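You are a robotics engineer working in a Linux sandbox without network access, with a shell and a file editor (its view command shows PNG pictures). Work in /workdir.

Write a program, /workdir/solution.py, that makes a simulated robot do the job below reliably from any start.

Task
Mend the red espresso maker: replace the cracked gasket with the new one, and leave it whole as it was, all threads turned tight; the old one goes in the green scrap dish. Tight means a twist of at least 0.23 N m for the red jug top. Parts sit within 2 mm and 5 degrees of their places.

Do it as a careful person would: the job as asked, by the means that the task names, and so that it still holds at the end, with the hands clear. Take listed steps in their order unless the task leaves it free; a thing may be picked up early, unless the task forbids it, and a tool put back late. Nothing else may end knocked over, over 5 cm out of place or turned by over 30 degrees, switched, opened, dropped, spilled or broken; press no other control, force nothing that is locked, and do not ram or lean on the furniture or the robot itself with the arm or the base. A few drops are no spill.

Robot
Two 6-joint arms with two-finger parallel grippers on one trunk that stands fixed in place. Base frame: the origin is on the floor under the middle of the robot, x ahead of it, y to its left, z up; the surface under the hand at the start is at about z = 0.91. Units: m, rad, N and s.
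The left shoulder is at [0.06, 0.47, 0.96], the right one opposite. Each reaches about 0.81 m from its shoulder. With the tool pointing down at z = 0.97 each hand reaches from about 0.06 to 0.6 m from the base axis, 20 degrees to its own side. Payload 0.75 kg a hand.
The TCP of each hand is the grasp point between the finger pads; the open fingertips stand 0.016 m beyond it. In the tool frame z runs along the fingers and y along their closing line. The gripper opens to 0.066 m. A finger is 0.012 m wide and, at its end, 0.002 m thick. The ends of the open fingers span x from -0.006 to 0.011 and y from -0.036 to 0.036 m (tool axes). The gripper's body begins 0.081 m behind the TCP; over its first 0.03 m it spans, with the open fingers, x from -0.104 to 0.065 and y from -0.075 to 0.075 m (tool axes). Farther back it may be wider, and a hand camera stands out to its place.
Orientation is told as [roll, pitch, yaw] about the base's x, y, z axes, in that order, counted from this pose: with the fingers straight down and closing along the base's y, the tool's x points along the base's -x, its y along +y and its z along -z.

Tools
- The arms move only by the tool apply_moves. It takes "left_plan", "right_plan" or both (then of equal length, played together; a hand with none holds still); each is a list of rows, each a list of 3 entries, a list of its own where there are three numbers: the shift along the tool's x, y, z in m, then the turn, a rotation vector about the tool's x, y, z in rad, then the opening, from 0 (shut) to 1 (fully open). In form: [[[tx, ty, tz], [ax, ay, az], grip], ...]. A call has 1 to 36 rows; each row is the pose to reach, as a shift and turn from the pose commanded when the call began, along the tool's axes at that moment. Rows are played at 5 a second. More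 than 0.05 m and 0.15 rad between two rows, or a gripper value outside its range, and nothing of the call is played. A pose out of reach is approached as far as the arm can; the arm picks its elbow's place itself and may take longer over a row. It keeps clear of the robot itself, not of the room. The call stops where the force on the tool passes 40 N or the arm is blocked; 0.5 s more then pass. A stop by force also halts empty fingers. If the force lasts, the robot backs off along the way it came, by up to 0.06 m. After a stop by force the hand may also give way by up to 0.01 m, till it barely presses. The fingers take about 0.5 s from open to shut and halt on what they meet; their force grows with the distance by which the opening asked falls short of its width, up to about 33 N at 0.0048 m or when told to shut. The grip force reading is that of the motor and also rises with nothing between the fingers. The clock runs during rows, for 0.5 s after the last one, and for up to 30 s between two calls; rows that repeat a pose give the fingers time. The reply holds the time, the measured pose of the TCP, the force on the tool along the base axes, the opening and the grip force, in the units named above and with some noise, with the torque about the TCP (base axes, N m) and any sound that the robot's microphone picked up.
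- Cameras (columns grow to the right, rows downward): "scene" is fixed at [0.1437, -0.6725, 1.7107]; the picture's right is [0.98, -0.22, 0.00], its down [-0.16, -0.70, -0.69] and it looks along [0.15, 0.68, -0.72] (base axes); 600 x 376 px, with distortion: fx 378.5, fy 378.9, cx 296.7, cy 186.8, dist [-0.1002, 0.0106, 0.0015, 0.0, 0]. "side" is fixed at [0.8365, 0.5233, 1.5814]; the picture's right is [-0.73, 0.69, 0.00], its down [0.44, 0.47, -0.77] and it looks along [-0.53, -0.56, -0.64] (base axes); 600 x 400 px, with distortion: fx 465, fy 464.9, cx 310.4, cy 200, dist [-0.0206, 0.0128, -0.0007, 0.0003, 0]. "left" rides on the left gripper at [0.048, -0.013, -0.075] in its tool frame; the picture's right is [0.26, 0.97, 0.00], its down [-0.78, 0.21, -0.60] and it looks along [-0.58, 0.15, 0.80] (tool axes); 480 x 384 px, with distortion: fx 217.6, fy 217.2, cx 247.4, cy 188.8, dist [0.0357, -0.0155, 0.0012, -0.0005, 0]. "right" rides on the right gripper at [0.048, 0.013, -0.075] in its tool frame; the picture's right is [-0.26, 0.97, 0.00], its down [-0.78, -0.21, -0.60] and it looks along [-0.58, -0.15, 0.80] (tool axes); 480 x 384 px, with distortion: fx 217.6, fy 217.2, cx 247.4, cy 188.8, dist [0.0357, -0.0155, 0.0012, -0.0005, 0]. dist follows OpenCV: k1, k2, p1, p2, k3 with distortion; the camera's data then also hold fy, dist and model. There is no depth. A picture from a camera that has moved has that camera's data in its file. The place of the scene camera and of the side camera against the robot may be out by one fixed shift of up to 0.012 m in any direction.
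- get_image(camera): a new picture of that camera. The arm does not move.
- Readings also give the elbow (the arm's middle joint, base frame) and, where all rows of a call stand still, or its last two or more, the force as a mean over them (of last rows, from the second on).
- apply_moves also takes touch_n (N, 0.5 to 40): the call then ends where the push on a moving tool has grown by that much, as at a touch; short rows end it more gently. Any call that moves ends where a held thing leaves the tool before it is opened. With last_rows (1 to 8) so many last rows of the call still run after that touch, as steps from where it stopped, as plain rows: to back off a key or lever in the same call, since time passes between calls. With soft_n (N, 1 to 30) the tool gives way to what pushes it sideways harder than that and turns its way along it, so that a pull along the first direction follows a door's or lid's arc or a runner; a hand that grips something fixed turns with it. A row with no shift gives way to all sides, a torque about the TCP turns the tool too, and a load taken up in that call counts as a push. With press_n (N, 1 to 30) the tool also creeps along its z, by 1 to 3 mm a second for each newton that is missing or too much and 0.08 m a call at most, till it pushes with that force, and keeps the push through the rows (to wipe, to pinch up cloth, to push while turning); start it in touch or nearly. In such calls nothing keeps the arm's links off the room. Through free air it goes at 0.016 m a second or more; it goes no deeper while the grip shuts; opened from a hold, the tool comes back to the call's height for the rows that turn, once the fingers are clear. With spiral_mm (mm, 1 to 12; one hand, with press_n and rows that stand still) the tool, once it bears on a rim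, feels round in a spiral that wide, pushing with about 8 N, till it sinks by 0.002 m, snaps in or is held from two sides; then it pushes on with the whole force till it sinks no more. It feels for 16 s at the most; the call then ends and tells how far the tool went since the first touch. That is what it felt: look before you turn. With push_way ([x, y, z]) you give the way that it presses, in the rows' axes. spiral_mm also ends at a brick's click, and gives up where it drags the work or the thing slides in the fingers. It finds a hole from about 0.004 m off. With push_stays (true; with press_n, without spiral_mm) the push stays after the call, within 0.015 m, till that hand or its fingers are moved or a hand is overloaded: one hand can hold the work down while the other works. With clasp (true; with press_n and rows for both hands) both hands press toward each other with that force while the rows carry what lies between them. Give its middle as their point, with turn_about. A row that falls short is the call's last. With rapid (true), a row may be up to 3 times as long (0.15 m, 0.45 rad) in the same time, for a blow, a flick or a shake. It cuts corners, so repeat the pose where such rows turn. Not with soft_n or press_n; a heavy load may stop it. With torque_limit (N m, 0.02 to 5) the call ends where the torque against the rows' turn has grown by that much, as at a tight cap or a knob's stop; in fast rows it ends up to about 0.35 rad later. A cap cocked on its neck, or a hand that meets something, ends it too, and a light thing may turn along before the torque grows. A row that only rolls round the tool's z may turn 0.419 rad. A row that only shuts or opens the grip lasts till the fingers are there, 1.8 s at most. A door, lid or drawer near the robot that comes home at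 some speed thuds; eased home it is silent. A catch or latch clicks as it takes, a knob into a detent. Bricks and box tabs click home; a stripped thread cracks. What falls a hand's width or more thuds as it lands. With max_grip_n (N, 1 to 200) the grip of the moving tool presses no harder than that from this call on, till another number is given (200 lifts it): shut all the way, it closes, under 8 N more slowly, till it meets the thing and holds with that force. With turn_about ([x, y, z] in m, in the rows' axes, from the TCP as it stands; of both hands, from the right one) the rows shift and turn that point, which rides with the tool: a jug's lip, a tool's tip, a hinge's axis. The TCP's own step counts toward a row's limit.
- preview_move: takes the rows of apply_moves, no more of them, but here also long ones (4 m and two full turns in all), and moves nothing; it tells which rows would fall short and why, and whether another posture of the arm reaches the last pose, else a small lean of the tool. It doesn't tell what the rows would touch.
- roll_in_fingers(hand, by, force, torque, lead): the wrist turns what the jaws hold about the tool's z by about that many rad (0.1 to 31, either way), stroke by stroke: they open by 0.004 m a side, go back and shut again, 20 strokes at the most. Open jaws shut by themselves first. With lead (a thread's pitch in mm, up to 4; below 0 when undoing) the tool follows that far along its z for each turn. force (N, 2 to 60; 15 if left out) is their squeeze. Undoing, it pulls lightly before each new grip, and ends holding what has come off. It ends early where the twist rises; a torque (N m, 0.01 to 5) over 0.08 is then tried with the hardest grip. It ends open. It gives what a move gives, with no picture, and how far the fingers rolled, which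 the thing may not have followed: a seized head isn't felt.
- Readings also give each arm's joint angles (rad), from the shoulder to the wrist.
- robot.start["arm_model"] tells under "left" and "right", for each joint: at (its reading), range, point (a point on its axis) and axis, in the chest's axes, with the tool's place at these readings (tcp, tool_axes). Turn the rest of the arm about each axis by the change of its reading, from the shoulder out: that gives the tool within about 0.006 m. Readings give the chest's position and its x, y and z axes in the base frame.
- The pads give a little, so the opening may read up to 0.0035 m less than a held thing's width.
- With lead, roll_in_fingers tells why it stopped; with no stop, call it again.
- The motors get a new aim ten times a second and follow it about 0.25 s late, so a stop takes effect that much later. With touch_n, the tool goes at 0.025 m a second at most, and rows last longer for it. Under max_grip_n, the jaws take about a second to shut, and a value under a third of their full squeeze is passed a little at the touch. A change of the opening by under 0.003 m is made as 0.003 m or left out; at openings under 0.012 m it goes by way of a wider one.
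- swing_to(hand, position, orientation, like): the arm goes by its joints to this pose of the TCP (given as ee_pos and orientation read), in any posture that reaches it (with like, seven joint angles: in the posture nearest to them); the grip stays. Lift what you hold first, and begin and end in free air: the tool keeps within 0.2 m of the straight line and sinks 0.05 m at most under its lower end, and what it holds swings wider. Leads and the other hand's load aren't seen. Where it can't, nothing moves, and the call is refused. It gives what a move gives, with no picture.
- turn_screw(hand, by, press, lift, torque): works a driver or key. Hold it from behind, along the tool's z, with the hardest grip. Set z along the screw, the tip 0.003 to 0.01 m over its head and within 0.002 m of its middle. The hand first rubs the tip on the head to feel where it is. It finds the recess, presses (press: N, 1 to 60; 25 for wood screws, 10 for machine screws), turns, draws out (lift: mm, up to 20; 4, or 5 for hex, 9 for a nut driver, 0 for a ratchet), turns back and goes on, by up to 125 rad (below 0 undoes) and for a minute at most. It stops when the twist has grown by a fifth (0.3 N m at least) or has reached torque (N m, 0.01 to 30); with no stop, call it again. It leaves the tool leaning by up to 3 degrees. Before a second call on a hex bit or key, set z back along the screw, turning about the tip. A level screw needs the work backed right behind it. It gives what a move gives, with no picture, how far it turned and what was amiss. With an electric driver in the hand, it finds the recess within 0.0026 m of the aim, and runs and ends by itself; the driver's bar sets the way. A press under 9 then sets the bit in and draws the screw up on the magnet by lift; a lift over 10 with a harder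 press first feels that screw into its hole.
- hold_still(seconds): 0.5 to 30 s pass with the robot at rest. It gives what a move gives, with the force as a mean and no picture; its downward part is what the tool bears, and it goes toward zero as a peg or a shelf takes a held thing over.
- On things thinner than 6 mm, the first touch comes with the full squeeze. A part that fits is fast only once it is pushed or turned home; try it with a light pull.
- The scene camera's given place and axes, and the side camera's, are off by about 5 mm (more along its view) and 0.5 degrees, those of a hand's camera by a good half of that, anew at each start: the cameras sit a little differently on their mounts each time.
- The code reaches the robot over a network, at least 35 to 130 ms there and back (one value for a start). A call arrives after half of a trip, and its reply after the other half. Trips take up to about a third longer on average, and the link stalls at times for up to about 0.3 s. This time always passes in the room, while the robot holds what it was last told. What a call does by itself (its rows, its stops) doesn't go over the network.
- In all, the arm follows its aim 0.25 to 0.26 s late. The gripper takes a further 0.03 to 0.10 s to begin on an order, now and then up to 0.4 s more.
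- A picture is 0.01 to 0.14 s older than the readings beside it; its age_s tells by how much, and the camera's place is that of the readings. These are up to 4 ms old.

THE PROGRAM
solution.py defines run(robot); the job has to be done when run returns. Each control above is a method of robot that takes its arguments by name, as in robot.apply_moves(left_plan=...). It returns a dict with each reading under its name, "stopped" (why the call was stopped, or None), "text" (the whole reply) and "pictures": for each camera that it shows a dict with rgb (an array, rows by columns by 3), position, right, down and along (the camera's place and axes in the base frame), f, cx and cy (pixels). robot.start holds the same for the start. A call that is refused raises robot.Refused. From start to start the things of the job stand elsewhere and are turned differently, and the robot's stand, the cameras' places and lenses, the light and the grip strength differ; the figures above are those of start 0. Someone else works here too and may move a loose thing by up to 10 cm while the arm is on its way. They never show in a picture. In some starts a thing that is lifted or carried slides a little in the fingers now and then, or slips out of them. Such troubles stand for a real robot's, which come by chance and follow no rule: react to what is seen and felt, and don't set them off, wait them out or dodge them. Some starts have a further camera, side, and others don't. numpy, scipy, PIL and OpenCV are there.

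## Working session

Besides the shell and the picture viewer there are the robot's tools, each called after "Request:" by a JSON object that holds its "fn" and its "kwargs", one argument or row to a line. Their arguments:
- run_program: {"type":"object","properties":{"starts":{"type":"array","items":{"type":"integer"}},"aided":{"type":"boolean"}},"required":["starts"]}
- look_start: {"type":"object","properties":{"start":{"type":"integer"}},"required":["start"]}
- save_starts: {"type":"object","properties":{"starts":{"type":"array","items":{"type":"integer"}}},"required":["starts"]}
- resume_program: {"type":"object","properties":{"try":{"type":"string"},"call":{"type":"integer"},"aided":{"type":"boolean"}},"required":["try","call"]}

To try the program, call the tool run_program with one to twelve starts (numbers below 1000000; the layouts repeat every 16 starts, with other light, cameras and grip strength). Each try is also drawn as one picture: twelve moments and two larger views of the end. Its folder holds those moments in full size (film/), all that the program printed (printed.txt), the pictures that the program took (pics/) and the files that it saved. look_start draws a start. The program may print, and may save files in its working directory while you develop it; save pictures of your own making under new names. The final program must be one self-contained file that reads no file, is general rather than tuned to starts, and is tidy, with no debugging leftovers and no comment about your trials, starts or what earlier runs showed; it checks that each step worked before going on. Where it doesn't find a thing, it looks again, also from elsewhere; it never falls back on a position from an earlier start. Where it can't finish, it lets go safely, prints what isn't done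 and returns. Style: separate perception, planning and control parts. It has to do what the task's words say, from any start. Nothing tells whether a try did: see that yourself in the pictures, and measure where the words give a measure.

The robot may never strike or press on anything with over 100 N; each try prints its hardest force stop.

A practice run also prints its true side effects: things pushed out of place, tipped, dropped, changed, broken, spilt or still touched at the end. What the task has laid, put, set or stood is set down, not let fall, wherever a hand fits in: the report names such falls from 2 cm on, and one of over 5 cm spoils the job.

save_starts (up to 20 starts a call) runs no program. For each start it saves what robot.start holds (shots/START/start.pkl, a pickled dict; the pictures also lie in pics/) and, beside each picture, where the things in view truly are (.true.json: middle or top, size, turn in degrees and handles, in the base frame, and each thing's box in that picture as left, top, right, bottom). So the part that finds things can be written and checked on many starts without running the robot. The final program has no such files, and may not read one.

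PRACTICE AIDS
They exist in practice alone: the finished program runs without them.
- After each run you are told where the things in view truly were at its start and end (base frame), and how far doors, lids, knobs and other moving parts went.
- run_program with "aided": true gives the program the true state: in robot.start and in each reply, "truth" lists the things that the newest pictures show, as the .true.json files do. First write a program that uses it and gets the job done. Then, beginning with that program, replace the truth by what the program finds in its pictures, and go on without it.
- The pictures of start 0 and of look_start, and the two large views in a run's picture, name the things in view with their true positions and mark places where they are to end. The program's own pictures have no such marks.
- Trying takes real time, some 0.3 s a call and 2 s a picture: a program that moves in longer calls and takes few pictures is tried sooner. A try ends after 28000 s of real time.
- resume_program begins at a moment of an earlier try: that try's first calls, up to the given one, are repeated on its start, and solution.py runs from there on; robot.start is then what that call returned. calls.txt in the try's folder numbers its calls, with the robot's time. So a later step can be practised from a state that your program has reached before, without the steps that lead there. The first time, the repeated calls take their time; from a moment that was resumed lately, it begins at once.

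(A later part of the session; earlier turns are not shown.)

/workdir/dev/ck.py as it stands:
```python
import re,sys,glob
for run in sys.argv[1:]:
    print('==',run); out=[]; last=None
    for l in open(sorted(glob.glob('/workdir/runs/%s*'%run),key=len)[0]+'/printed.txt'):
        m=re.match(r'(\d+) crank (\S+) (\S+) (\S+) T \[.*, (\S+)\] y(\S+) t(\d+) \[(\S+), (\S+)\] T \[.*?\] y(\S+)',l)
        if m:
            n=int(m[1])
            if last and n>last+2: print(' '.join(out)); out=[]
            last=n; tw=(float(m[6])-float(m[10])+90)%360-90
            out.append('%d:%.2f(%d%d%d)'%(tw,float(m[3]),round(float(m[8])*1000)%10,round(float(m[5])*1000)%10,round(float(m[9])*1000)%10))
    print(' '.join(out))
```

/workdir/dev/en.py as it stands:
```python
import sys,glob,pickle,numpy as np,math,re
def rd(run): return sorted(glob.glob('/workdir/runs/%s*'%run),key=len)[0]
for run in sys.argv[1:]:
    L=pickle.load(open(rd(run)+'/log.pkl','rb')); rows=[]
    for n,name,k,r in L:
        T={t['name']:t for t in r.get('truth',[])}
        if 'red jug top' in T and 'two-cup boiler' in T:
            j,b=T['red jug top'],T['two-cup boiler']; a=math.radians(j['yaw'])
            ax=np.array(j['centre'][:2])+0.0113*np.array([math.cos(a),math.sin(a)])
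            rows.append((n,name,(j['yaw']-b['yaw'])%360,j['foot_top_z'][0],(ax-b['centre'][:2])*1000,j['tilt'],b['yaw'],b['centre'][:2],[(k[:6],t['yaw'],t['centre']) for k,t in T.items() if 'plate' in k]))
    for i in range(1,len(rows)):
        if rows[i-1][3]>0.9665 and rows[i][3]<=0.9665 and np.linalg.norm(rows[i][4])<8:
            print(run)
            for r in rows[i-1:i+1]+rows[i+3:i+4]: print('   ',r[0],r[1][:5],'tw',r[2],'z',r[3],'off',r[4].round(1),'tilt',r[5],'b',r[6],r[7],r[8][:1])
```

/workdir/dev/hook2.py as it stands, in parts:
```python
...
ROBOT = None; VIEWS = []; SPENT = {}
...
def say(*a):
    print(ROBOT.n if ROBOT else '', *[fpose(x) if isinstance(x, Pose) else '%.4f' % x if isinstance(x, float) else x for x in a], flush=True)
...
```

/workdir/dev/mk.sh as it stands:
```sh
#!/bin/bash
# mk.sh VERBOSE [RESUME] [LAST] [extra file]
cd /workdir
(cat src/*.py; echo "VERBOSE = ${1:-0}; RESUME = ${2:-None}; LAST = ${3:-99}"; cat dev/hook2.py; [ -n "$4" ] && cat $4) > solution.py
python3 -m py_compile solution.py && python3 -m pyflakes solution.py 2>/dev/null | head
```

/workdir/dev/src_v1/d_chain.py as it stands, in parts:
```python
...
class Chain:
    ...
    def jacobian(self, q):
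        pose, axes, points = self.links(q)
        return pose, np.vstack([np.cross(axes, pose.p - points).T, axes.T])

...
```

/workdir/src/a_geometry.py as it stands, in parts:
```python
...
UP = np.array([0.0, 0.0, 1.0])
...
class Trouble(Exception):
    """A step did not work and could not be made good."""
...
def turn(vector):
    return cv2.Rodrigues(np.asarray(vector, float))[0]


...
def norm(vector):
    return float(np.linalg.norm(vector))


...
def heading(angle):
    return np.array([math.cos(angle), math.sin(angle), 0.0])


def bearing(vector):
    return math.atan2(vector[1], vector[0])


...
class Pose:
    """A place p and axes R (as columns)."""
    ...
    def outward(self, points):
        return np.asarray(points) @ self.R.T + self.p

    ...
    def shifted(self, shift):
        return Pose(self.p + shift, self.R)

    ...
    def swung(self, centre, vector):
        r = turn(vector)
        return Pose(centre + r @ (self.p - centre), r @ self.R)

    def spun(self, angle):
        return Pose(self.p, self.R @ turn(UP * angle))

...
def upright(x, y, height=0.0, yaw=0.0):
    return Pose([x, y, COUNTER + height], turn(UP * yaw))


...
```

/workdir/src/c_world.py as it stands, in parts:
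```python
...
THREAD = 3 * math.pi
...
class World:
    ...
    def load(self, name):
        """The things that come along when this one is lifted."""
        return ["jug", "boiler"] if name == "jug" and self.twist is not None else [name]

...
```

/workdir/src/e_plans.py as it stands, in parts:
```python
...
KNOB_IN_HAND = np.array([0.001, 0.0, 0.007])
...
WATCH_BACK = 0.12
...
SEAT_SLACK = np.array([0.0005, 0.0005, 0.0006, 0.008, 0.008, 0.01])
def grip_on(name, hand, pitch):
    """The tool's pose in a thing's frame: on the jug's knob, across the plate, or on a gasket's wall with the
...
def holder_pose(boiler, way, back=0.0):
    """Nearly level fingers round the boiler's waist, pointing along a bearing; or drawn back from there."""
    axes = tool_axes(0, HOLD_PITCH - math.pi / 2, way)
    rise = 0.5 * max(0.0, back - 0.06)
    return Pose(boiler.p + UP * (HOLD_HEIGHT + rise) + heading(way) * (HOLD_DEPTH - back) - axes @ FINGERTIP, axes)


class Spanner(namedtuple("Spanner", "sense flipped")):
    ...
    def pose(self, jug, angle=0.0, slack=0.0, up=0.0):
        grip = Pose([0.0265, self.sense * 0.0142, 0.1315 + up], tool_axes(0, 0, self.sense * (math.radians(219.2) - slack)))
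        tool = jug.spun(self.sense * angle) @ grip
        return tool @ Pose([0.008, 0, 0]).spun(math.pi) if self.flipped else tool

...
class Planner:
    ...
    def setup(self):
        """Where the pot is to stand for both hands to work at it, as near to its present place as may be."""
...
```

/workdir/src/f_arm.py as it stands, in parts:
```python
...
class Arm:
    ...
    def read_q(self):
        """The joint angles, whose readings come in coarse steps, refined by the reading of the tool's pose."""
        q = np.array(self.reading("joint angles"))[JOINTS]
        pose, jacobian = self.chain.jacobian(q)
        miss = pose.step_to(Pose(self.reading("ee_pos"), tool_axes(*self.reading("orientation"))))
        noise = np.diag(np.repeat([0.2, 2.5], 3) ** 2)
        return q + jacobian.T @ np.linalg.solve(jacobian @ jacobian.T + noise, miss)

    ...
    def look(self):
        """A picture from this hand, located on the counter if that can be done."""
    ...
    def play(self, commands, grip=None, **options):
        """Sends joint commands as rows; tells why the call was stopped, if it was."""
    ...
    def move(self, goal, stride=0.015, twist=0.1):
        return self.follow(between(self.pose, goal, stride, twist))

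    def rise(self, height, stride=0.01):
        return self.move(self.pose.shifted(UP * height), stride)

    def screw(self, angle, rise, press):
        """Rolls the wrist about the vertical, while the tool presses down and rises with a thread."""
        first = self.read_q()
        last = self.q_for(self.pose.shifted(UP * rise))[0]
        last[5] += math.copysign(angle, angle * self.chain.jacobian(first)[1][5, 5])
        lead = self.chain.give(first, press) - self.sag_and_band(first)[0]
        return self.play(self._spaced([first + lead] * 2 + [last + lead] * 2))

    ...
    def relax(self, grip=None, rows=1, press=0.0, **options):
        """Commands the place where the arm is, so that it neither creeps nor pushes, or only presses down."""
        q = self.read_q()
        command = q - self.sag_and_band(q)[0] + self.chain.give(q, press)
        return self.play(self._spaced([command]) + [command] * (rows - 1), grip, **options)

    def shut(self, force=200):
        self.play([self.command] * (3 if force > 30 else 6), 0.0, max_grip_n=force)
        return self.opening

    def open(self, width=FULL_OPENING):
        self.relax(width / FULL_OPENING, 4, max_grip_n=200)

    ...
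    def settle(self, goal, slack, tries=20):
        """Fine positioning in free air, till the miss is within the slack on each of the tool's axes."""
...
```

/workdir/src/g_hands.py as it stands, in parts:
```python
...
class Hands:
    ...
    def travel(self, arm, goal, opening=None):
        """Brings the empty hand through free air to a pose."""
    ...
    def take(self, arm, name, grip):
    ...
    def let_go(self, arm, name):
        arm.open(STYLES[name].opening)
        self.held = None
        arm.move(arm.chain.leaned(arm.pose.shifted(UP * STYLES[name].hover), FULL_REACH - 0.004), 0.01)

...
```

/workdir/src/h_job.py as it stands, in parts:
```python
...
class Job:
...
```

```bash
cd /workdir; python3 - <<'E'
import json,glob
f=sorted(glob.glob('shots/0/pics/*.true.json')+glob.glob('shots/0/*.true.json'))
for x in f[:4]:
    print(x); 
    d=json.load(open(x))
    print(json.dumps(d)[:1800])
E
ls runs/049_start4 | head -30; ls runs | wc -l
```

```text
shots/0/pics/000_left.true.json
{"time_s": 0.0, "things": [{"name": "two-cup boiler", "centre": [0.379, 0.115, 0.939], "size": [0.077, 0.077, 0.058], "yaw": -136.0, "tilt": 0, "foot_top_z": [0.91, 0.968], "box": [128, 75, 188, 126]}, {"name": "new gasket", "centre": [0.442, -0.023, 0.932], "size": [0.057, 0.057, 0.004], "yaw": -96.0, "tilt": 0, "foot_top_z": [0.93, 0.933], "box": [18, 108, 71, 140]}, {"name": "red jug top", "centre": [0.387, 0.123, 1.013], "size": [0.117, 0.074, 0.107], "yaw": -136.0, "tilt": 0, "foot_top_z": [0.959, 1.066], "box": [77, 92, 186, 195]}, {"name": "scrap", "top": [0.485, 0.299, 0.914], "size": [0.104, 0.094], "yaw": 148.0}, {"name": "green scrap dish", "centre": [0.485, 0.299, 0.919], "size": [0.11, 0.1, 0.018], "yaw": 148.0, "tilt": 0, "foot_top_z": [0.91, 0.928], "box": [225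, 155, 301, 216]}, {"name": "spares box", "centre": [0.442, -0.023, 0.92], "size": [0.038, 0.085, 0.02], "yaw": -96.0, "tilt": 0, "foot_top_z": [0.91, 0.93], "box": [21, 88, 72, 139]}, {"name": "kitchen scale tare button", "centre": [0.664, 0.185, 0.929], "handles": [[0.664, 0.185, 0.931]], "moves": "slides", "axis": [0.0, 0.0, -1.0], "now": -0.0, "shut_open": [0.0, 0.002], "box": [185, 238, 193, 244]}]}
shots/0/pics/000_right.true.json
{"time_s": 0.0, "things": [{"name": "two-cup boiler", "centre": [0.379, 0.115, 0.939], "size": [0.077, 0.077, 0.058], "yaw": -136.0, "tilt": 0, "foot_top_z": [0.91, 0.968]}, {"name": "new gasket", "centre": [0.442, -0.023, 0.932], "size": [0.057, 0.057, 0.004], "yaw": -96.0, "tilt": 0, "foot_top_z": [0.93, 0.933]}, {"name": "red jug top", "centre": [0.387, 0.123, 1.013], "size": [0.117, 0.074, 0.107], "yaw": -136.0, "tilt": 0, "foot_top_z": [0.959, 1.066]}, {"name": "scrap", "top": [0.485, 0.299, 0.914], "size": [0.104, 0.094], "yaw": 148.0}, {"name": "green scrap dish", "centre": [0.485, 0.299, 0.919], "size": [0.11, 0.1, 0.018], "yaw": 148.0, "tilt": 0, "foot_top_z": [0.91, 0.928]}, {"name": "spares box", "centre": [0.442, -0.023, 0.92], "size": [0.038, 0.085, 0.02], "yaw": -96.0, "tilt": 0, "foot_top_z": [0.91, 0.93]}, {"name": "kitchen scale tare button", "centre": [0.664, 0.185, 0.929], "handles": [[0.664, 0.185, 0.931]], "moves": "slides", "axis": [0.0, 0.0, -1.0], "now": -0.0, "shut_open": [0.0, 0.002]}]}
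shots/0/pics/000_scene.true.json
{"time_s": 0.0, "things": [{"name": "two-cup boiler", "centre": [0.379, 0.115, 0.939], "size": [0.077, 0.077, 0.058], "yaw": -136.0, "tilt": 0, "foot_top_z": [0.91, 0.968], "box": [304, 163, 329, 182]}, {"name": "new gasket", "centre": [0.442, -0.023, 0.932], "size": [0.057, 0.057, 0.004], "yaw": -96.0, "tilt": 0, "foot_top_z": [0.93, 0.933], "box": [341, 191, 361, 208]}, {"name": "red jug top", "centre": [0.387, 0.123, 1.013], "size": [0.117, 0.074, 0.107], "yaw": -136.0, "tilt": 0, "foot_top_z": [0.959, 1.066], "box": [305, 131, 331, 170]}, {"name": "scrap", "top": [0.485, 0.299, 0.914], "size": [0.104, 0.094], "yaw": 148.0}, {"name": "green scrap dish", "centre": [0.485, 0.299, 0.919], "size": [0.11, 0.1, 0.018], "yaw": 148.0, "tilt": 0, "foot_top_z": [0.91, 0.928], "box": [314, 118, 351, 144]}, {"name": "spares box", "centre": [0.442, -0.023, 0.92], "size": [0.038, 0.085, 0.02], "yaw": -96.0, "tilt": 0, "foot_top_z": [0.91, 0.93], "box": [334, 193, 368, 210]}, {"name": "kitchen scale tare button", "centre": [0.664, 0.185, 0.929], "handles": [[0.664, 0.185, 0.931]], "moves": "slides", "axis": [0.0, 0.0, -1.0], "now": -0.0, "shut_open": [0.0, 0.002]}]}
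shots/0/pics/000_side.true.json
{"time_s": 0.0, "things": [{"name": "two-cup boiler", "centre": [0.379, 0.115, 0.939], "size": [0.077, 0.077, 0.058], "yaw": -136.0, "tilt": 0, "foot_top_z": [0.91, 0.968], "box": [319, 244, 360, 272]}, {"name": "new gasket", "centre": [0.442, -0.023, 0.932], "size": [0.057, 0.057, 0.004], "yaw": -96.0, "tilt": 0, "foot_top_z": [0.93, 0.933], "box": [252, 219, 282, 240]}, {"name": "red jug top", "centre": [0.387, 0.123, 1.013], "size": [0.117, 0.074, 0.107], "yaw": -136.0, "tilt": 0, "foot_top_z": [0.959, 1.066], "box": [320, 190, 363, 256]}, {"name": "scrap", "top": [0.485, 0.299, 0.914], "size": [0.104, 0.094], "yaw": 148.0}, {"name": "green scrap dish", "centre": [0.485, 0.299, 0.919], "size": [0.11, 0.1, 0.018], "yaw": 148.0, "tilt": 0, "foot_top_z": [0.91, 0.928], "box": [337, 317, 421, 387]}, {"name": "spares box", "centre": [0.442, -0.023, 0.92], "size": [0.038, 0.085, 0.02], "yaw": -96.0, "tilt": 0, "foot_top_z": [0.91, 0.93], "box": [244, 216, 290, 251]}, {"name": "kitchen scale tare button", "centre": [0.664, 0.185, 0.929], "handles": [[0.664, 0.185, 0.931]], "moves": "slides", "axis": [0.0, 0.0, -1.0], "now": -0.0, "shut_open": [0.0, 0.002], "box": [235, 366, 247, 378]}]}
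calls.txt
film
film.png
log.pkl
pics
printed.txt
solution.py
state0.pkl
state1.pkl
state2.pkl
state3.pkl
state4.pkl
state5.pkl
state6.pkl
state7.pkl
state8.pkl
state9.pkl
stateX.pkl
views.pkl
85
```

```bash
cd /workdir; ls runs | tr '\n' ' '; echo; for r in $(ls runs | grep -E '^04[0-8]'); do if [ -f runs/$r/log.pkl ] && grep -q "screw the jug tight\|FINE" runs/$r/printed.txt; then python3 dev/en.py $r 2>/dev/null | cut -c1-170 | tail -4; python3 dev/ck.py $r | tail -2 | sed 's/([0-9]*)//g' | cut -c1-260; fi; done
```

```text
002_start0 003_start0 004_start0 005_start0 006_start0 007_start0 008_start0 009_start0 010_start0 011_start0 012_start0 013_start0 014_start0 015_start0 016_start0 017_start0 018_start0 019_start0 020_start0 021_start0 022_start0 023_start0 024_start0 025_start0 026_start0 027_start0 028_start0 028_start1 028_start2 028_start3 028_start4 028_start5 028_start6 028_start7 029_start10 029_start11 029_start12 029_start13 029_start14 029_start15 029_start8 029_start9 030_start0 031_start0 032_start0 033_start0 034_start0 035_start0 036_start0 037_start0 038_start0 039_start0 040_start0 041_start0 042_start1 042_start2 042_start3 042_start4 043_start1 043_start10 043_start11 043_start12 043_start13 043_start14 043_start2 043_start5 043_start6 043_start7 043_start8 043_start9 044_start2 045_start6 046_start2 047_start6 048_start1 048_start2 048_start3 048_start4 048_start6 049_start1 049_start11 049_start2 049_start3 049_start4 049_start6 
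040_start0
    317 apply tw 315.0 z 0.967 off [-0.1  0.1] tilt 0 b -162.0 [0.376, 0.119] []
    318 apply tw 315.0 z 0.963 off [-0.1 -0.9] tilt 0 b -162.0 [0.376, 0.12] []
    321 apply tw 315.0 z 0.963 off [-0.1 -0.9] tilt 0 b -162.0 [0.376, 0.12] []
== 040_start0

041_start0
    331 apply tw 63.0 z 0.968 off [-0.3  0.5] tilt 0 b -81.0 [0.377, 0.12] []
    332 apply tw 63.0 z 0.96 off [-0.3  0.5] tilt 0 b -81.0 [0.376, 0.121] []
    335 apply tw 63.0 z 0.96 off [-0.3  0.5] tilt 0 b -81.0 [0.376, 0.121] []
== 041_start0

042_start3
    305 apply tw 215.0 z 0.98 off [-0.3 -0. ] tilt 0 b -97.0 [0.424, 0.158] [('filter', -97.0, [0.424, 0.159, 0.974])]
    306 apply tw 215.0 z 0.965 off [ 0.7 -0. ] tilt 0 b -97.0 [0.423, 0.159] [('filter', -97.0, [0.423, 0.159, 0.974])]
    309 apply tw 215.0 z 0.965 off [ 0.7 -0. ] tilt 0 b -97.0 [0.423, 0.158] [('filter', -97.0, [0.423, 0.159, 0.974])]
6:0.32 14:0.24 21:0.21 29:0.09 46:0.02 63:0.11 72:0.14
50:0.16 33:0.01 28:0.58
042_start4
    387 apply tw 39.0 z 0.967 off [-0.5 -0.3] tilt 0 b -94.0 [0.355, 0.217] []
    388 apply tw 39.0 z 0.959 off [ 0.5 -0.3] tilt 0 b -94.0 [0.354, 0.217] []
    391 apply tw 39.0 z 0.96 off [ 0.5 -0.3] tilt 0 b -94.0 [0.354, 0.217] []
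7:0.24 14:0.15 21:0.20 30:0.03 46:0.04 63:0.06 73:0.08
51:0.17 43:0.11 39:0.32 38:0.53 39:0.64
043_start1
    284 apply tw 214.0 z 0.98 off [ 0.8 -0.5] tilt 0 b -91.0 [0.379, 0.145] [('filter', -91.0, [0.38, 0.145, 0.974])]
    285 apply tw 214.0 z 0.965 off [-0.2 -0.5] tilt 0 b -91.0 [0.379, 0.145] [('filter', -90.0, [0.379, 0.145, 0.974])]
    288 apply tw 214.0 z 0.965 off [ 0.8 -0.5] tilt 0 b -91.0 [0.379, 0.145] [('filter', -90.0, [0.379, 0.145, 0.974])]
53:0.17 49:0.20 43:0.25 38:0.29 37:0.37 34:0.32 33:0.34 33:0.38 33:0.48 33:0.54 33:0.69
36:0.37 42:0.26 49:0.17
043_start11
    368 get_i tw 15.0 z 0.97 off [ 0.5 -0.4] tilt 0 b -154.0 [0.363, 0.392] []
    369 apply tw 15.0 z 0.965 off [ 0.5 -0.4] tilt 0 b -154.0 [0.363, 0.391] []
    372 get_i tw 15.0 z 0.959 off [ 0.5 -0.4] tilt 0 b -154.0 [0.362, 0.39] []
59:0.02 54:0.02 46:0.03 41:0.03 35:0.06 31:0.07 25:0.05 19:0.08 15:0.20 14:0.50 15:0.59
23:0.09 30:0.09 37:0.08
043_start14
    352 apply tw 215.0 z 0.98 off [0.7 0.6] tilt 0 b -33.0 [0.382, 0.142] [('filter', -24.0, [0.382, 0.143, 0.974])]
    353 apply tw 215.0 z 0.965 off [-0.3 -0.4] tilt 0 b -33.0 [0.382, 0.143] [('filter', -24.0, [0.382, 0.143, 0.974])]
    356 apply tw 215.0 z 0.965 off [-0.3 -0.4] tilt 0 b -33.0 [0.382, 0.143] [('filter', -24.0, [0.382, 0.143, 0.974])]
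52:0.07 48:0.05 38:0.05 35:0.02 30:0.05 26:0.10 20:0.06 15:0.06 8:0.05 3:0.03 -2:0.05 -10:0.04 -14:0.05 -18:0.15 -23:0.28 -24:0.34 -25:0.52 -26:0.57
-17:0.18 -10:0.08 -3:0.14
043_start2
    377 get_i tw 16.0 z 0.967 off [ 0.9 -0.1] tilt 0 b -133.0 [0.359, 0.191] []
    378 apply tw 16.0 z 0.962 off [ 0.9 -0.1] tilt 0 b -133.0 [0.357, 0.19] []
    381 apply tw 16.0 z 0.959 off [-0.1  0.9] tilt 0 b -133.0 [0.358, 0.191] []
48:0.04 42:0.05 37:0.09 31:0.09 25:0.01 19:0.08 15:0.13 15:0.52 16:0.56
24:0.11 31:0.08 38:0.04
043_start5
    389 apply tw 52.0 z 0.967 off [-0.   0.4] tilt 0 b -110.0 [0.286, 0.081] []
    390 apply tw 52.0 z 0.96 off [-0.   0.4] tilt 0 b -110.0 [0.285, 0.082] []
    393 apply tw 52.0 z 0.96 off [-0.   0.4] tilt 0 b -110.0 [0.285, 0.082] []
47:0.06 40:0.03 35:0.04 29:0.06 24:0.07 18:0.11 12:0.07 6:0.05 1:0.08 -5:0.09 -11:0.05 -16:0.09 -22:0.15 -27:0.21 -29:0.42 -30:0.56
-28:0.31 -20:0.12 -12:0.06
043_start6
    376 get_i tw 334.0 z 0.968 off [ 0.5 -0.2] tilt 0 b -121.0 [0.345, 0.202] []
    377 apply tw 334.0 z 0.963 off [ 0.5 -0.2] tilt 0 b -121.0 [0.345, 0.202] []
    380 apply tw 334.0 z 0.964 off [ 0.5 -0.2] tilt 0 b -121.0 [0.346, 0.201] []
49:0.19 42:0.12 39:0.27 36:0.09 30:0.10 24:0.04 19:0.12 13:0.11 6:0.08 1:0.12 -5:0.09 -10:0.04 -16:0.08 -20:0.17 -24:0.31 -25:0.41 -25:0.52 -26:0.56
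-23:0.35 -15:0.13 -8:0.16
== 046_start2

== 047_start6

048_start1
    372 apply tw 216.0 z 0.981 off [ 1.  -0.5] tilt 0 b -105.0 [0.387, 0.136] [('filter', -96.0, [0.387, 0.136, 0.974])]
    373 apply tw 215.0 z 0.965 off [ 0.1 -0.4] tilt 0 b -105.0 [0.387, 0.136] [('filter', -96.0, [0.387, 0.136, 0.974])]
    376 apply tw 215.0 z 0.965 off [ 0.1 -0.4] tilt 0 b -105.0 [0.387, 0.136] [('filter', -96.0, [0.387, 0.136, 0.974])]
== 048_start1
6:0.35 14:0.30 21:0.17 29:0.07 46:0.07 63:0.05 73:0.06
048_start2
    132 apply tw 213.0 z 0.98 off [ 0.3 -3.6] tilt 0 b -157.0 [0.357, 0.197] [('filter', -157.0, [0.357, 0.197, 0.974])]
    133 apply tw 214.0 z 0.965 off [-0.7 -0.6] tilt 0 b -158.0 [0.357, 0.196] [('filter', -158.0, [0.357, 0.194, 0.974])]
    136 apply tw 214.0 z 0.965 off [ 0.3 -0.6] tilt 0 b -158.0 [0.357, 0.196] [('filter', -158.0, [0.357, 0.195, 0.974])]
== 048_start2
6:0.32 13:0.29 20:0.19 28:0.11 45:0.12 62:0.13 72:0.12
048_start3
    257 apply tw 213.0 z 0.981 off [-0.5  0.7] tilt 0 b -105.0 [0.423, 0.168] [('filter', -105.0, [0.423, 0.167, 0.974])]
    258 apply tw 213.0 z 0.965 off [-0.5 -0.3] tilt 1 b -105.0 [0.423, 0.168] [('filter', -105.0, [0.422, 0.168, 0.974])]
    261 apply tw 213.0 z 0.965 off [ 0.5 -0.3] tilt 0 b -105.0 [0.423, 0.168] [('filter', -105.0, [0.423, 0.168, 0.974])]
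== 048_start3
6:0.34 13:0.29 21:0.13 28:0.13 46:0.11 63:0.05 73:0.04
048_start4
    290 apply tw 211.0 z 0.98 off [ 0.1 -1.2] tilt 0 b -167.0 [0.356, 0.22] [('filter', -167.0, [0.356, 0.219, 0.974])]
    291 apply tw 212.0 z 0.965 off [-0.9 -0.2] tilt 1 b -168.0 [0.356, 0.22] [('filter', -167.0, [0.355, 0.22, 0.974])]
    294 apply tw 212.0 z 0.965 off [ 0.1 -1.2] tilt 0 b -168.0 [0.356, 0.22] [('filter', -167.0, [0.356, 0.22, 0.974])]
== 048_start4
4:0.38 12:0.21 20:0.15 27:0.08 44:0.10 61:0.08 71:0.01
048_start6
    135 apply tw 256.0 z 0.98 off [-0.  -1.9] tilt 0 b -176.0 [0.341, 0.205] [('filter', -176.0, [0.341, 0.205, 0.974])]
    136 apply tw 256.0 z 0.965 off [-0.  -0.9] tilt 0 b -176.0 [0.34, 0.205] [('filter', -176.0, [0.34, 0.204, 0.974])]
    139 apply tw 256.0 z 0.965 off [ 1.  -0.9] tilt 0 b -176.0 [0.34, 0.205] [('filter', -176.0, [0.34, 0.204, 0.974])]
== 048_start6
5:0.35 12:0.34 20:0.16 28:0.10 45:0.01 63:0.03 72:0.06
```

```bash
cd /workdir; cat > dev/x9.py <<'E'
def T_(key): return ([t for t in ROBOT.truth if key in t['name']] or [None])[0]
def raw(): return T_('red jug top')['yaw'] - T_('two-cup boiler')['yaw']
def zs():
    j = T_('red jug top'); return '%d%d%d' % tuple(round(v * 1000) % 10 for v in (j['foot_top_z'][0], j['centre'][2], j['foot_top_z'][1]))
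def offs(key):
    p, b = T_(key), T_('two-cup boiler')
    if not p: return np.array([9.0, 9.0])
    d = (np.array(p['centre'][:2]) - b['centre'][:2]) * 1000
    if 'jug' in key: d = d + 11.3 * heading(math.radians(p['yaw']))[:2]
    return d
class Tw:
    def __init__(s): s.t = (raw() + 90) % 360 - 90; s.last = raw(); s.seen = []
    def __call__(s):
        r = raw(); s.t += (r - s.last + 180) % 360 - 180; s.last = r
        a = -math.radians(T_('two-cup boiler')['yaw']); s.seen.append([(turn(UP * a) @ np.r_[offs(k), 0])[:2] for k in ('plate', 'cracked')]); return s.t
def steps(self):
    world, hands = self.world, self.hands
    order = VARIANTS[T_('jug')['yaw']]; rng = np.random.default_rng(int(-T_('jug')['yaw']) % 1000)
    def experiment():
        arm, helper = self.arms[self.setup.worker], self.arms[self.setup.helper]
        hands.travel(helper, holder_pose(world.places["boiler"], self.setup.way, WATCH_BACK))
        TW = Tw(); END = min(abs(arm.chain.limits[5])) - 0.2
        sign = math.copysign(1, arm.chain.jacobian(arm.read_q())[1][5, 5])
        def grab():
            world.twist = math.radians(TW()); jug = world.places['jug']
            world.places['jug'] = upright(*jug.p[:2], 0.006 * world.twist / THREAD, math.radians(T_('red jug top')['yaw'] + 180))
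            jug = world.places['jug']
            hands.take(arm, "jug", Pose([0, 0, 0]).spun(bearing(jug.p - arm.chain.shoulder) - 2.5 - jug.yaw) @ grip_on("jug", arm.hand, 0))
        def regrip(way):
            arm.open(0.033); q = arm.command.copy(); last = -way * sign * END
            arm.play([np.r_[q[:5], w] for w in np.r_[np.linspace(q[5], last, 16)[1:], last]]); arm.shut()
        def roll(deg, press):
            way = math.copysign(1, deg); left = abs(math.radians(deg))
            while left > 0.02:
                room = END - way * sign * arm.read_q()[5]
                if room < min(left, 0.3): regrip(way); continue
                a = min(left, room, 2.8); arm.screw(way * a, way * a * 0.006 / THREAD, press); left -= a; TW()
        grab(); looked = False
        for v in order:
            out = [v]
            for _ in range(4):
                if TW() < 568: roll(580 - TW(), 23)
            arm.relax(); standing = arm.pose; out += ['top %d' % TW(), zs()]
            arm.rise(0.019, 0.004)
            if T_('two-cup boiler')['foot_top_z'][0] > 0.912:
                say('NOT OFF', out); arm.move(standing.shifted(UP * -0.002), 0.003); TW.t -= 60; continue
            if not looked: helper.look(); looked = True
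            d = heading(rng.uniform(0, 6.28)) * (0.0022 if 'o' in v else 0)
            goal = standing.swung(standing.outward(KNOB_IN_HAND), UP * math.radians(540 - TW()))
            arm.move(goal.shifted(UP * 0.018)); TW()
            goal = goal.shifted(np.r_[-offs('red jug top') / 1000, 0] + (arm.pose.p - goal.p) * [1, 1, 0] + d)
            arm.settle(goal.shifted(UP * 0.017), 1.5 * SEAT_SLACK, 8); out += ['over', offs('red jug top').round(1).tolist()]
            if 'w' in v:
                arm.move(goal.shifted(UP * 0.0025), 0.003); out += ['z%d' % (T_('red jug top')['foot_top_z'][0] * 1000 - 959)]
                q = arm.command; rows = []
                for j, amp, band in ((0, 0.007, 0.003), (4, 0.009, 0.005)):
                    mid = arm.read_q()[j]
                    for a in (amp + band, -amp - band, 0.5 * amp + band, 0.2 * amp - band):
                        q = q.copy(); q[j] = mid + a; rows += [q, q]
                arm.play(rows); arm.move(arm.pose.shifted(UP * -0.0065), 0.003)
            else:
                arm.move(goal.shifted(UP * -0.004), 0.003)
            TW.t = 540 + (raw() - 540 + 180) % 360 - 180; TW.last = raw(); TW.seen = []; t0 = TW()
            out += ['set %d' % t0, zs(), offs('red jug top').round(1).tolist(), 't%d' % T_('red jug top')['tilt'], '|']
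            for _ in range(4):
                roll(-25, 0 if 'l' in v else 14); out.append('%d:%s' % (t0 - TW(), zs()))
            roll(t0 - 540 + 45 - TW(), 14); out += ['| %d:%s' % (TW() - t0 + 540, zs())]
            for _ in range(4):
                before = TW(); roll(-40, 14); out.append('%d:%s:%02d' % (TW() - t0 + 540, zs(), arm.wrist_torque * 100))
                if before - TW() < 30: break
            stall = TW(); out.append('| back')
            for deg in (11, 12, 22, 12):
                roll(deg, 23); arm.relax(); out.append('%d:%s' % (TW() - stall, zs()))
            say('CYCLE', *out, 'plate/gasket', np.mean(TW.seen, 0).round(1).tolist())
            world.places['jug'] = upright(*arm.pose.outward(KNOB_IN_HAND)[:2], 0.0005, world.places['jug'].yaw)
            hands.let_go(arm, 'jug'); TW.t = TW() - t0 + 540; grab()
        hands.let_go(arm, 'jug')
    def guarded():
        try: experiment()
        except Setback as e: raise Trouble(str(e))
    return [("find", self.survey), ('loosen', self.loosen), ('x', guarded)]
Job.steps = steps
VARIANTS = {-35.0: 'o - ol ow o ol l'.split(), -116.0: 'ol o - ow ol o w'.split(), -105.0: '- ow o ol - o wl'.split(), -54.0: 'o ol ow - ol o -'.split()}
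E
dev/mk.sh 0 None 99 dev/x9.py
```

```text
(no output)
```

Request:
{"fn": "run_program", "kwargs": {
  "starts": [1,2],
  "aided": true
}}

```text
start 1: the program ran to its end; ended at 681 s after 322 calls; force stops 0; side effects: sp top is still touched; picture: runs/050_start1/film.png
truly, at the start (base frame, m): two-cup boiler middle [0.381, 0.118, 0.939], turned -35.0 degrees; new gasket middle [0.332, -0.042, 0.932], turned -103.0 degrees; red jug top middle [0.372, 0.125, 1.013], turned -35.0 degrees; scrap top [0.441, 0.405, 0.914], turned -58.0 degrees; green scrap dish middle [0.441, 0.405, 0.919], turned -58.0 degrees; kitchen scale tare button middle [0.614, 0.185, 0.929], slid to -0.0 (shut 0.0, open 0.002); espresso cup middle [0.595, -0.27, 0.938], turned 150.0 degrees; spares box middle [0.332, -0.042, 0.92], turned -103.0 degrees; pantry cupboard drawer middle [0.49, 0.285, 0.781], slid to 0.0 (shut 0.0, open 0.475)
truly, at the end (base frame, m): two-cup boiler middle [0.202, 0.197, 0.863], turned 88.0 degrees; new gasket middle [0.332, -0.042, 0.932], turned -103.0 degrees; red jug top middle [0.128, 0.186, 0.865], turned 89.0 degrees; scrap top [0.441, 0.405, 0.914], turned -58.0 degrees; spares box middle [0.332, -0.042, 0.92], turned -103.0 degrees; saucer middle [0.65, 0.05, 0.918], turned -90.0 degrees; saucer middle [0.63, -0.09, 0.918], turned -90.0 degrees; green scrap dish middle [0.441, 0.405, 0.919], turned -58.0 degrees; top cutlery unit drawer middle [0.49, -0.148, 0.78], slid to 0.0 (shut 0.0, open 0.475); pantry cupboard drawer middle [0.49, 0.285, 0.781], slid to 0.0 (shut 0.0, open 0.475); teaspoon middle [0.68, -0.175, 0.917], turned 5.0 degrees; espresso cup middle [0.595, -0.27, 0.938], turned 150.0 degrees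; kitchen scale middle [0.7, 0.24, 0.919], turned -90.0 degrees; second cutlery unit drawer middle [0.49, -0.148, 0.637], slid to 0.0 (shut 0.0, open 0.475); mug middle [0.81, -0.06, 0.957], turned -140.0 degrees; espresso cup middle [0.7, -0.28, 0.938], turned 110.0 degrees
truly, parts that move: kitchen scale tare button slides from 0 (shut) to 2 (open) mm: -0 at the start, -0 to -0 on the way, -0 at the end; pantry cupboard drawer slides from 0 (shut) to 475 (open) mm: 0 at the start, 0 to 0 on the way, 0 at the end; top cutlery unit drawer slides from 0 (shut) to 475 (open) mm: 0 at the start, 0 to 0 on the way, 0 at the end; second cutlery unit drawer slides from 0 (shut) to 475 (open) mm: 0 at the start, 0 to 0 on the way, 0 at the end
0.2569 0.0624 T [0.37, 0.152, 1.013] y-88.0 t0 [0.96, 1.067] T [0.37, 0.141, 0.939] y-101.0 t0 [0.91, 0.968]
72 crank 0.3600 0.1766 0.0624 T [0.369, 0.152, 1.013] y-81.0 t0 [0.96, 1.067] T [0.37, 0.141, 0.939] y-101.0 t0 [0.91, 0.968]
73 crank 0.4800 0.0398 0.0624 T [0.367, 0.151, 1.013] y-73.0 t0 [0.96, 1.067] T [0.37, 0.141, 0.939] y-101.0 t0 [0.91, 0.968]
74 crank 0.7800 0.1041 0.0624 T [0.364, 0.15, 1.013] y-56.0 t0 [0.96, 1.067] T [0.37, 0.141, 0.939] y-101.0 t0 [0.91, 0.968]
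75 crank 1.0800 0.0432 0.0624 T [0.362, 0.148, 1.014] y-39.0 t0 [0.96, 1.067] T [0.37, 0.14, 0.939] y-101.0 t0 [0.91, 0.968]
76 crank 1.2500 0.0833 0.0624 T [0.361, 0.146, 1.014] y-29.0 t0 [0.96, 1.067] T [0.37, 0.14, 0.939] y-101.0 t0 [0.91, 0.968]
80 == STEP 2 x pics 18 266s clock 117.6000
134 CYCLE o top 575 604 over [-2.3, 1.8] set 540 495 [-2.3, 2.8] t2 | 25:506 46:505 64:593 81:582 | 58:047 19:037:08 -9:037:21 | back 7:037 18:037 39:048 50:048 plate/gasket [[-0.2, -0.7], [-0.2, -0.2]]
185 CYCLE - top 578 593 over [0.2, -0.8] set 540 593 [0.2, 0.2] t0 | 23:593 48:592 72:482 96:482 | 57:047 18:037:03 15:037:18 | back 0:037 3:037 19:037 30:048 plate/gasket [[-0.0, 0.6], [-0.3, -0.1]]
231 CYCLE ol top 577 593 over [2.6, -1.6] set 540 593 [0.6, -0.6] t0 | 1:593 0:593 1:593 0:593 | 65:047 26:037:13 12:037:17 | back 1:037 1:037 0:037 1:037 plate/gasket [[0.5, 1.0], [0.4, 0.3]]
250 STOPPED stopped in row 17 (left hand): the held thing left the tool; the commanded pose is now the measured one
264 SOUND heard: thud
316 CYCLE ow top 1 556 over [-73.8, 0.3] z-144 set 361 556 [-73.8, 0.3] t86 | 0:556 0:556 0:556 0:556 | 540:556 540:556:19 | back 0:556 0:556 0:556 0:556 plate/gasket [[-1.0, 35.1], [-1.1, 32.0]]
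322    recheck jug False (305.6 269.8 h6.0 t0.0 y-91) T [0.128, 0.186, 0.865] y89.0 t86 [0.815, 0.916]
322 == TROUBLE the jug is not where it was
  File "solution.py", line 2492, in run
    say('== STEP', k, what, 'pics', ROBOT.pics, '%.0fs' % (time.time() - t0), 'clock', job.link.readings['clock']); save(job, 'state%d.pkl' % k); job.persist(step)
                                                                                                                                                  ~~~~~~~~~~~^^^^^^
  File "solution.py", line 2372, in persist
    return step()
  File "solution.py", line 2578, in guarded
    except Setback as e: raise Trouble(str(e))
                         ^^^^^^^^^^^^^^^^^^^^^

322 TIME 1628 cpu 26 {'swing_to': 80, 'get_image': 39, 'apply_moves': 1484}

start 2: the program ran to its end; ended at 581 s after 277 calls; force stops 0; side effects: none; picture: runs/050_start2/film.png
truly, at the start (base frame, m): two-cup boiler middle [0.358, 0.191, 0.939], turned -116.0 degrees; new gasket middle [0.386, -0.037, 0.932], turned -52.0 degrees; red jug top middle [0.363, 0.201, 1.013], turned -116.0 degrees; scrap top [0.364, 0.348, 0.914], turned -105.0 degrees; green scrap dish middle [0.364, 0.348, 0.919], turned -105.0 degrees; kitchen scale tare button middle [0.614, 0.185, 0.929], slid to -0.0 (shut 0.0, open 0.002); espresso cup middle [0.595, -0.27, 0.938], turned 150.0 degrees; pantry cupboard drawer middle [0.49, 0.285, 0.781], slid to 0.0 (shut 0.0, open 0.475); spares box middle [0.386, -0.037, 0.92], turned -52.0 degrees
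truly, at the end (base frame, m): two-cup boiler middle [0.394, 0.314, 0.939], turned 31.0 degrees; new gasket middle [0.386, -0.037, 0.932], turned -52.0 degrees; red jug top middle [0.384, 0.31, 1.013], turned 22.0 degrees; scrap top [0.364, 0.404, 0.914], turned -81.0 degrees; green scrap dish middle [0.364, 0.404, 0.919], turned -81.0 degrees; spares box middle [0.386, -0.037, 0.92], turned -52.0 degrees; pantry cupboard drawer middle [0.49, 0.285, 0.781], slid to 0.0 (shut 0.0, open 0.475); kitchen scale tare button middle [0.614, 0.185, 0.929], slid to -0.0 (shut 0.0, open 0.002); top cutlery unit drawer middle [0.49, -0.148, 0.78], slid to 0.0 (shut 0.0, open 0.475); saucer middle [0.65, 0.05, 0.918], turned -90.0 degrees; saucer middle [0.63, -0.09, 0.918], turned -90.0 degrees; kitchen scale middle [0.7, 0.24, 0.919], turned -90.0 degrees
truly, parts that move: kitchen scale tare button slides from 0 (shut) to 2 (open) mm: -0 at the start, -0 to -0 on the way, -0 at the end; pantry cupboard drawer slides from 0 (shut) to 475 (open) mm: 0 at the start, 0 to 0 on the way, 0 at the end; top cutlery unit drawer slides from 0 (shut) to 475 (open) mm: 0 at the start, 0 to 0 on the way, 0 at the end
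oosen pics 7 45s clock 18.8000
14 setup left (356.9 190.0 h0.0 t0.0 y15) 48.0000
14 carry jug left True (356.9 190.0 h0.0 t0.0 y15)
32 jug height 0.0003
54 holder 0.0620
66 crank 0.1200 0.3552 0.0620 T [0.368, 0.195, 1.013] y-160.0 t0 [0.959, 1.067] T [0.357, 0.191, 0.939] y-165.0 t0 [0.91, 0.968]
67 crank 0.2400 0.1841 0.0620 T [0.367, 0.196, 1.013] y-152.0 t0 [0.96, 1.067] T [0.357, 0.191, 0.939] y-165.0 t0 [0.91, 0.968]
68 crank 0.3600 0.1707 0.0620 T [0.366, 0.197, 1.013] y-145.0 t0 [0.96, 1.067] T [0.357, 0.191, 0.939] y-165.0 t0 [0.91, 0.968]
69 crank 0.4800 0.0999 0.0620 T [0.365, 0.199, 1.013] y-137.0 t0 [0.96, 1.067] T [0.357, 0.191, 0.939] y-165.0 t0 [0.91, 0.968]
70 crank 0.7800 0.1113 0.0620 T [0.362, 0.201, 1.013] y-120.0 t0 [0.96, 1.067] T [0.357, 0.191, 0.939] y-165.0 t0 [0.91, 0.968]
71 crank 1.0800 0.1238 0.0620 T [0.359, 0.202, 1.014] y-103.0 t0 [0.96, 1.067] T [0.357, 0.191, 0.939] y-165.0 t0 [0.91, 0.968]
72 crank 1.2500 0.1241 0.0620 T [0.357, 0.202, 1.014] y-93.0 t0 [0.96, 1.067] T [0.357, 0.191, 0.939] y-165.0 t0 [0.91, 0.968]
76 == STEP 2 x pics 18 252s clock 108.6000
125 CYCLE ol top 575 593 over [0.7, 1.8] set 540 504 [-0.3, 0.8] t1 | 3:593 8:593 9:593 9:593 | 54:049 27:048:09 | back 9:047 19:048 40:048 51:047 plate/gasket [[-0.1, -0.4], [-0.0, 0.6]]
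173 CYCLE o top 578 593 over [0.5, -1.3] set 540 593 [0.5, -0.3] t1 | 23:592 47:582 71:582 95:482 | 50:048 18:037:17 17:037:23 | back 0:037 8:037 30:047 41:048 plate/gasket [[-0.6, 0.2], [-0.4, 0.6]]
226 CYCLE - top 575 593 over [0.8, -1.2] set 539 593 [-0.2, -0.2] t0 | 24:592 49:582 74:482 97:482 | 56:048 18:037:08 -8:936:15 | back 1:936 1:936 1:948 1:937 plate/gasket [[-0.9, 1.0], [-0.0, 0.8]]
241 STOPPED stopped in row 20 (left hand): the held thing left the tool; the commanded pose is now the measured one
277 == TROUBLE the left arm does not reach
  File "solution.py", line 2492, in run
    say('== STEP', k, what, 'pics', ROBOT.pics, '%.0fs' % (time.time() - t0), 'clock', job.link.readings['clock']); save(job, 'state%d.pkl' % k); job.persist(step)
                                                                                                                                                  ~~~~~~~~~~~^^^^^^
  File "solution.py", line 2372, in persist
    return step()
  File "solution.py", line 2578, in guarded
    except Setback as e: raise Trouble(str(e))
                         ^^^^^^^^^^^^^^^^^^^^^

277 TIME 1376 cpu 24 {'swing_to': 74, 'get_image': 40, 'apply_moves': 1239}
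```

```bash
cd /workdir; cat > dev/en3.py <<'E'
import sys,glob,pickle,numpy as np,math,re
def rd(run): return sorted(glob.glob('/workdir/runs/%s*'%run),key=len)[0]
for run in sys.argv[1:]:
    L=pickle.load(open(rd(run)+'/log.pkl','rb')); rows=[]
    for n,name,k,r in L:
        T={t['name']:t for t in r.get('truth',[])}
        if 'red jug top' in T and 'two-cup boiler' in T:
            j,b=T['red jug top'],T['two-cup boiler']; a=math.radians(j['yaw'])
            ax=np.array(j['centre'][:2])+0.0113*np.array([math.cos(a),math.sin(a)])
            off=(ax-b['centre'][:2])*1000
            p=T.get('filter plate')
            rows.append((n,(j['yaw']-b['yaw'])%360,round((j['centre'][2]-b['centre'][2])*1000-74),'%d%d%d'%tuple(round(v*1000)%10 for v in (j['foot_top_z'][0],j['centre'][2],j['foot_top_z'][1])),np.linalg.norm(off),j['tilt'],b['yaw'],p and ((np.array(p['centre'][:2])-b['centre'][:2])*1000).round().astype(int).tolist()+[int((p['yaw']-b['yaw']+180)%360-180)]))
    last=max([i for i,r in enumerate(rows) if r[2]>=12 and r[4]<8] or [0]); out=[]; prev=None
    for r in rows[last:]:
        key=(r[1],r[3])
        if prev is None or abs((r[1]-prev[0]+180)%360-180)>3: out.append('%d:%s%s'%(r[1],r[3],r[7] or '')); prev=key
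    print(run,' '.join(out).replace(', ',','))
E
python3 dev/en3.py 042_start3 042_start4 043_start1 043_start11 043_start14 043_start2 043_start5 043_start6 049_start4 049_start11 049_start6 | cut -c1-900; free -m; grep -n "memory\|rss" dev/*.py | head
```

```text
042_start3 215:048[0,1,0] 318:360[0,1,0] 65:037[0,0,1] 50:037 33:936 28:936
042_start4 214:048[1,0,-86] 315:260[0,-1,-86] 57:037[1,-1,-85] 51:037 43:037 39:937
043_start1 214:048[1,0,0] 317:360[0,0,1] 59:037[1,1,1] 53:037 49:037 43:937 38:937 34:936 42:037 49:037
043_start11 213:048[0,0,15] 319:360[0,1,15] 63:037[0,1,15] 59:037 54:037 46:037 41:037 35:937 31:936 25:936 19:936 15:936 23:936 30:936 37:937
043_start14 215:047[0,1,9] 316:360[1,0,9] 60:037[1,0,9] 52:037 48:037 38:037 30:936 26:936 20:936 15:936 8:936 3:936 358:936 350:926 346:926 342:926 337:926 343:926 350:926 357:936
043_start2 213:048[1,0,2] 314:360[1,0,2] 54:037[1,0,2] 48:037 42:037 37:037 31:936 25:936 19:936 15:936 24:936 31:936 38:037
043_start5 209:037 311:360 52:037 47:037 40:037 35:037 29:936 24:936 18:936 12:936 6:936 1:936 355:936 349:936 344:926 338:926 333:926 329:483 340:926 348:936
043_start6 214:048[0,0,1] 314:360[1,0,2] 54:037[1,0,2] 49:037 42:037 36:937 30:936 24:936 19:936 13:936 6:936 1:936 355:936 350:926 344:926 340:926 336:926 345:926 352:936
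049_start4 180:048 296:360 49:037 44:037 39:037 33:037 29:037 25:037 20:037 16:037 10:037 4:037 359:936 354:936 350:936 344:936 339:936 334:936 330:936 325:936 319:936 313:936 321:936 325:936 330:936
049_start11 170:481 284:360 37:037 31:037 25:037 19:037 14:037 9:037 3:037 357:037 353:937 347:936 341:936 335:936 330:936 326:936 322:936 318:936 314:937 310:936 306:936 312:936 316:936 321:936 325:936
049_start6 155:481 270:360 23:037 18:037 11:037 7:037 1:037 357:037 350:037 344:037 338:037 334:937 338:937 343:937 348:037 352:037
               total        used        free      shared  buff/cache   available
Mem:            3984         377        3518          13         318        3607
Swap:              0           0           0
```

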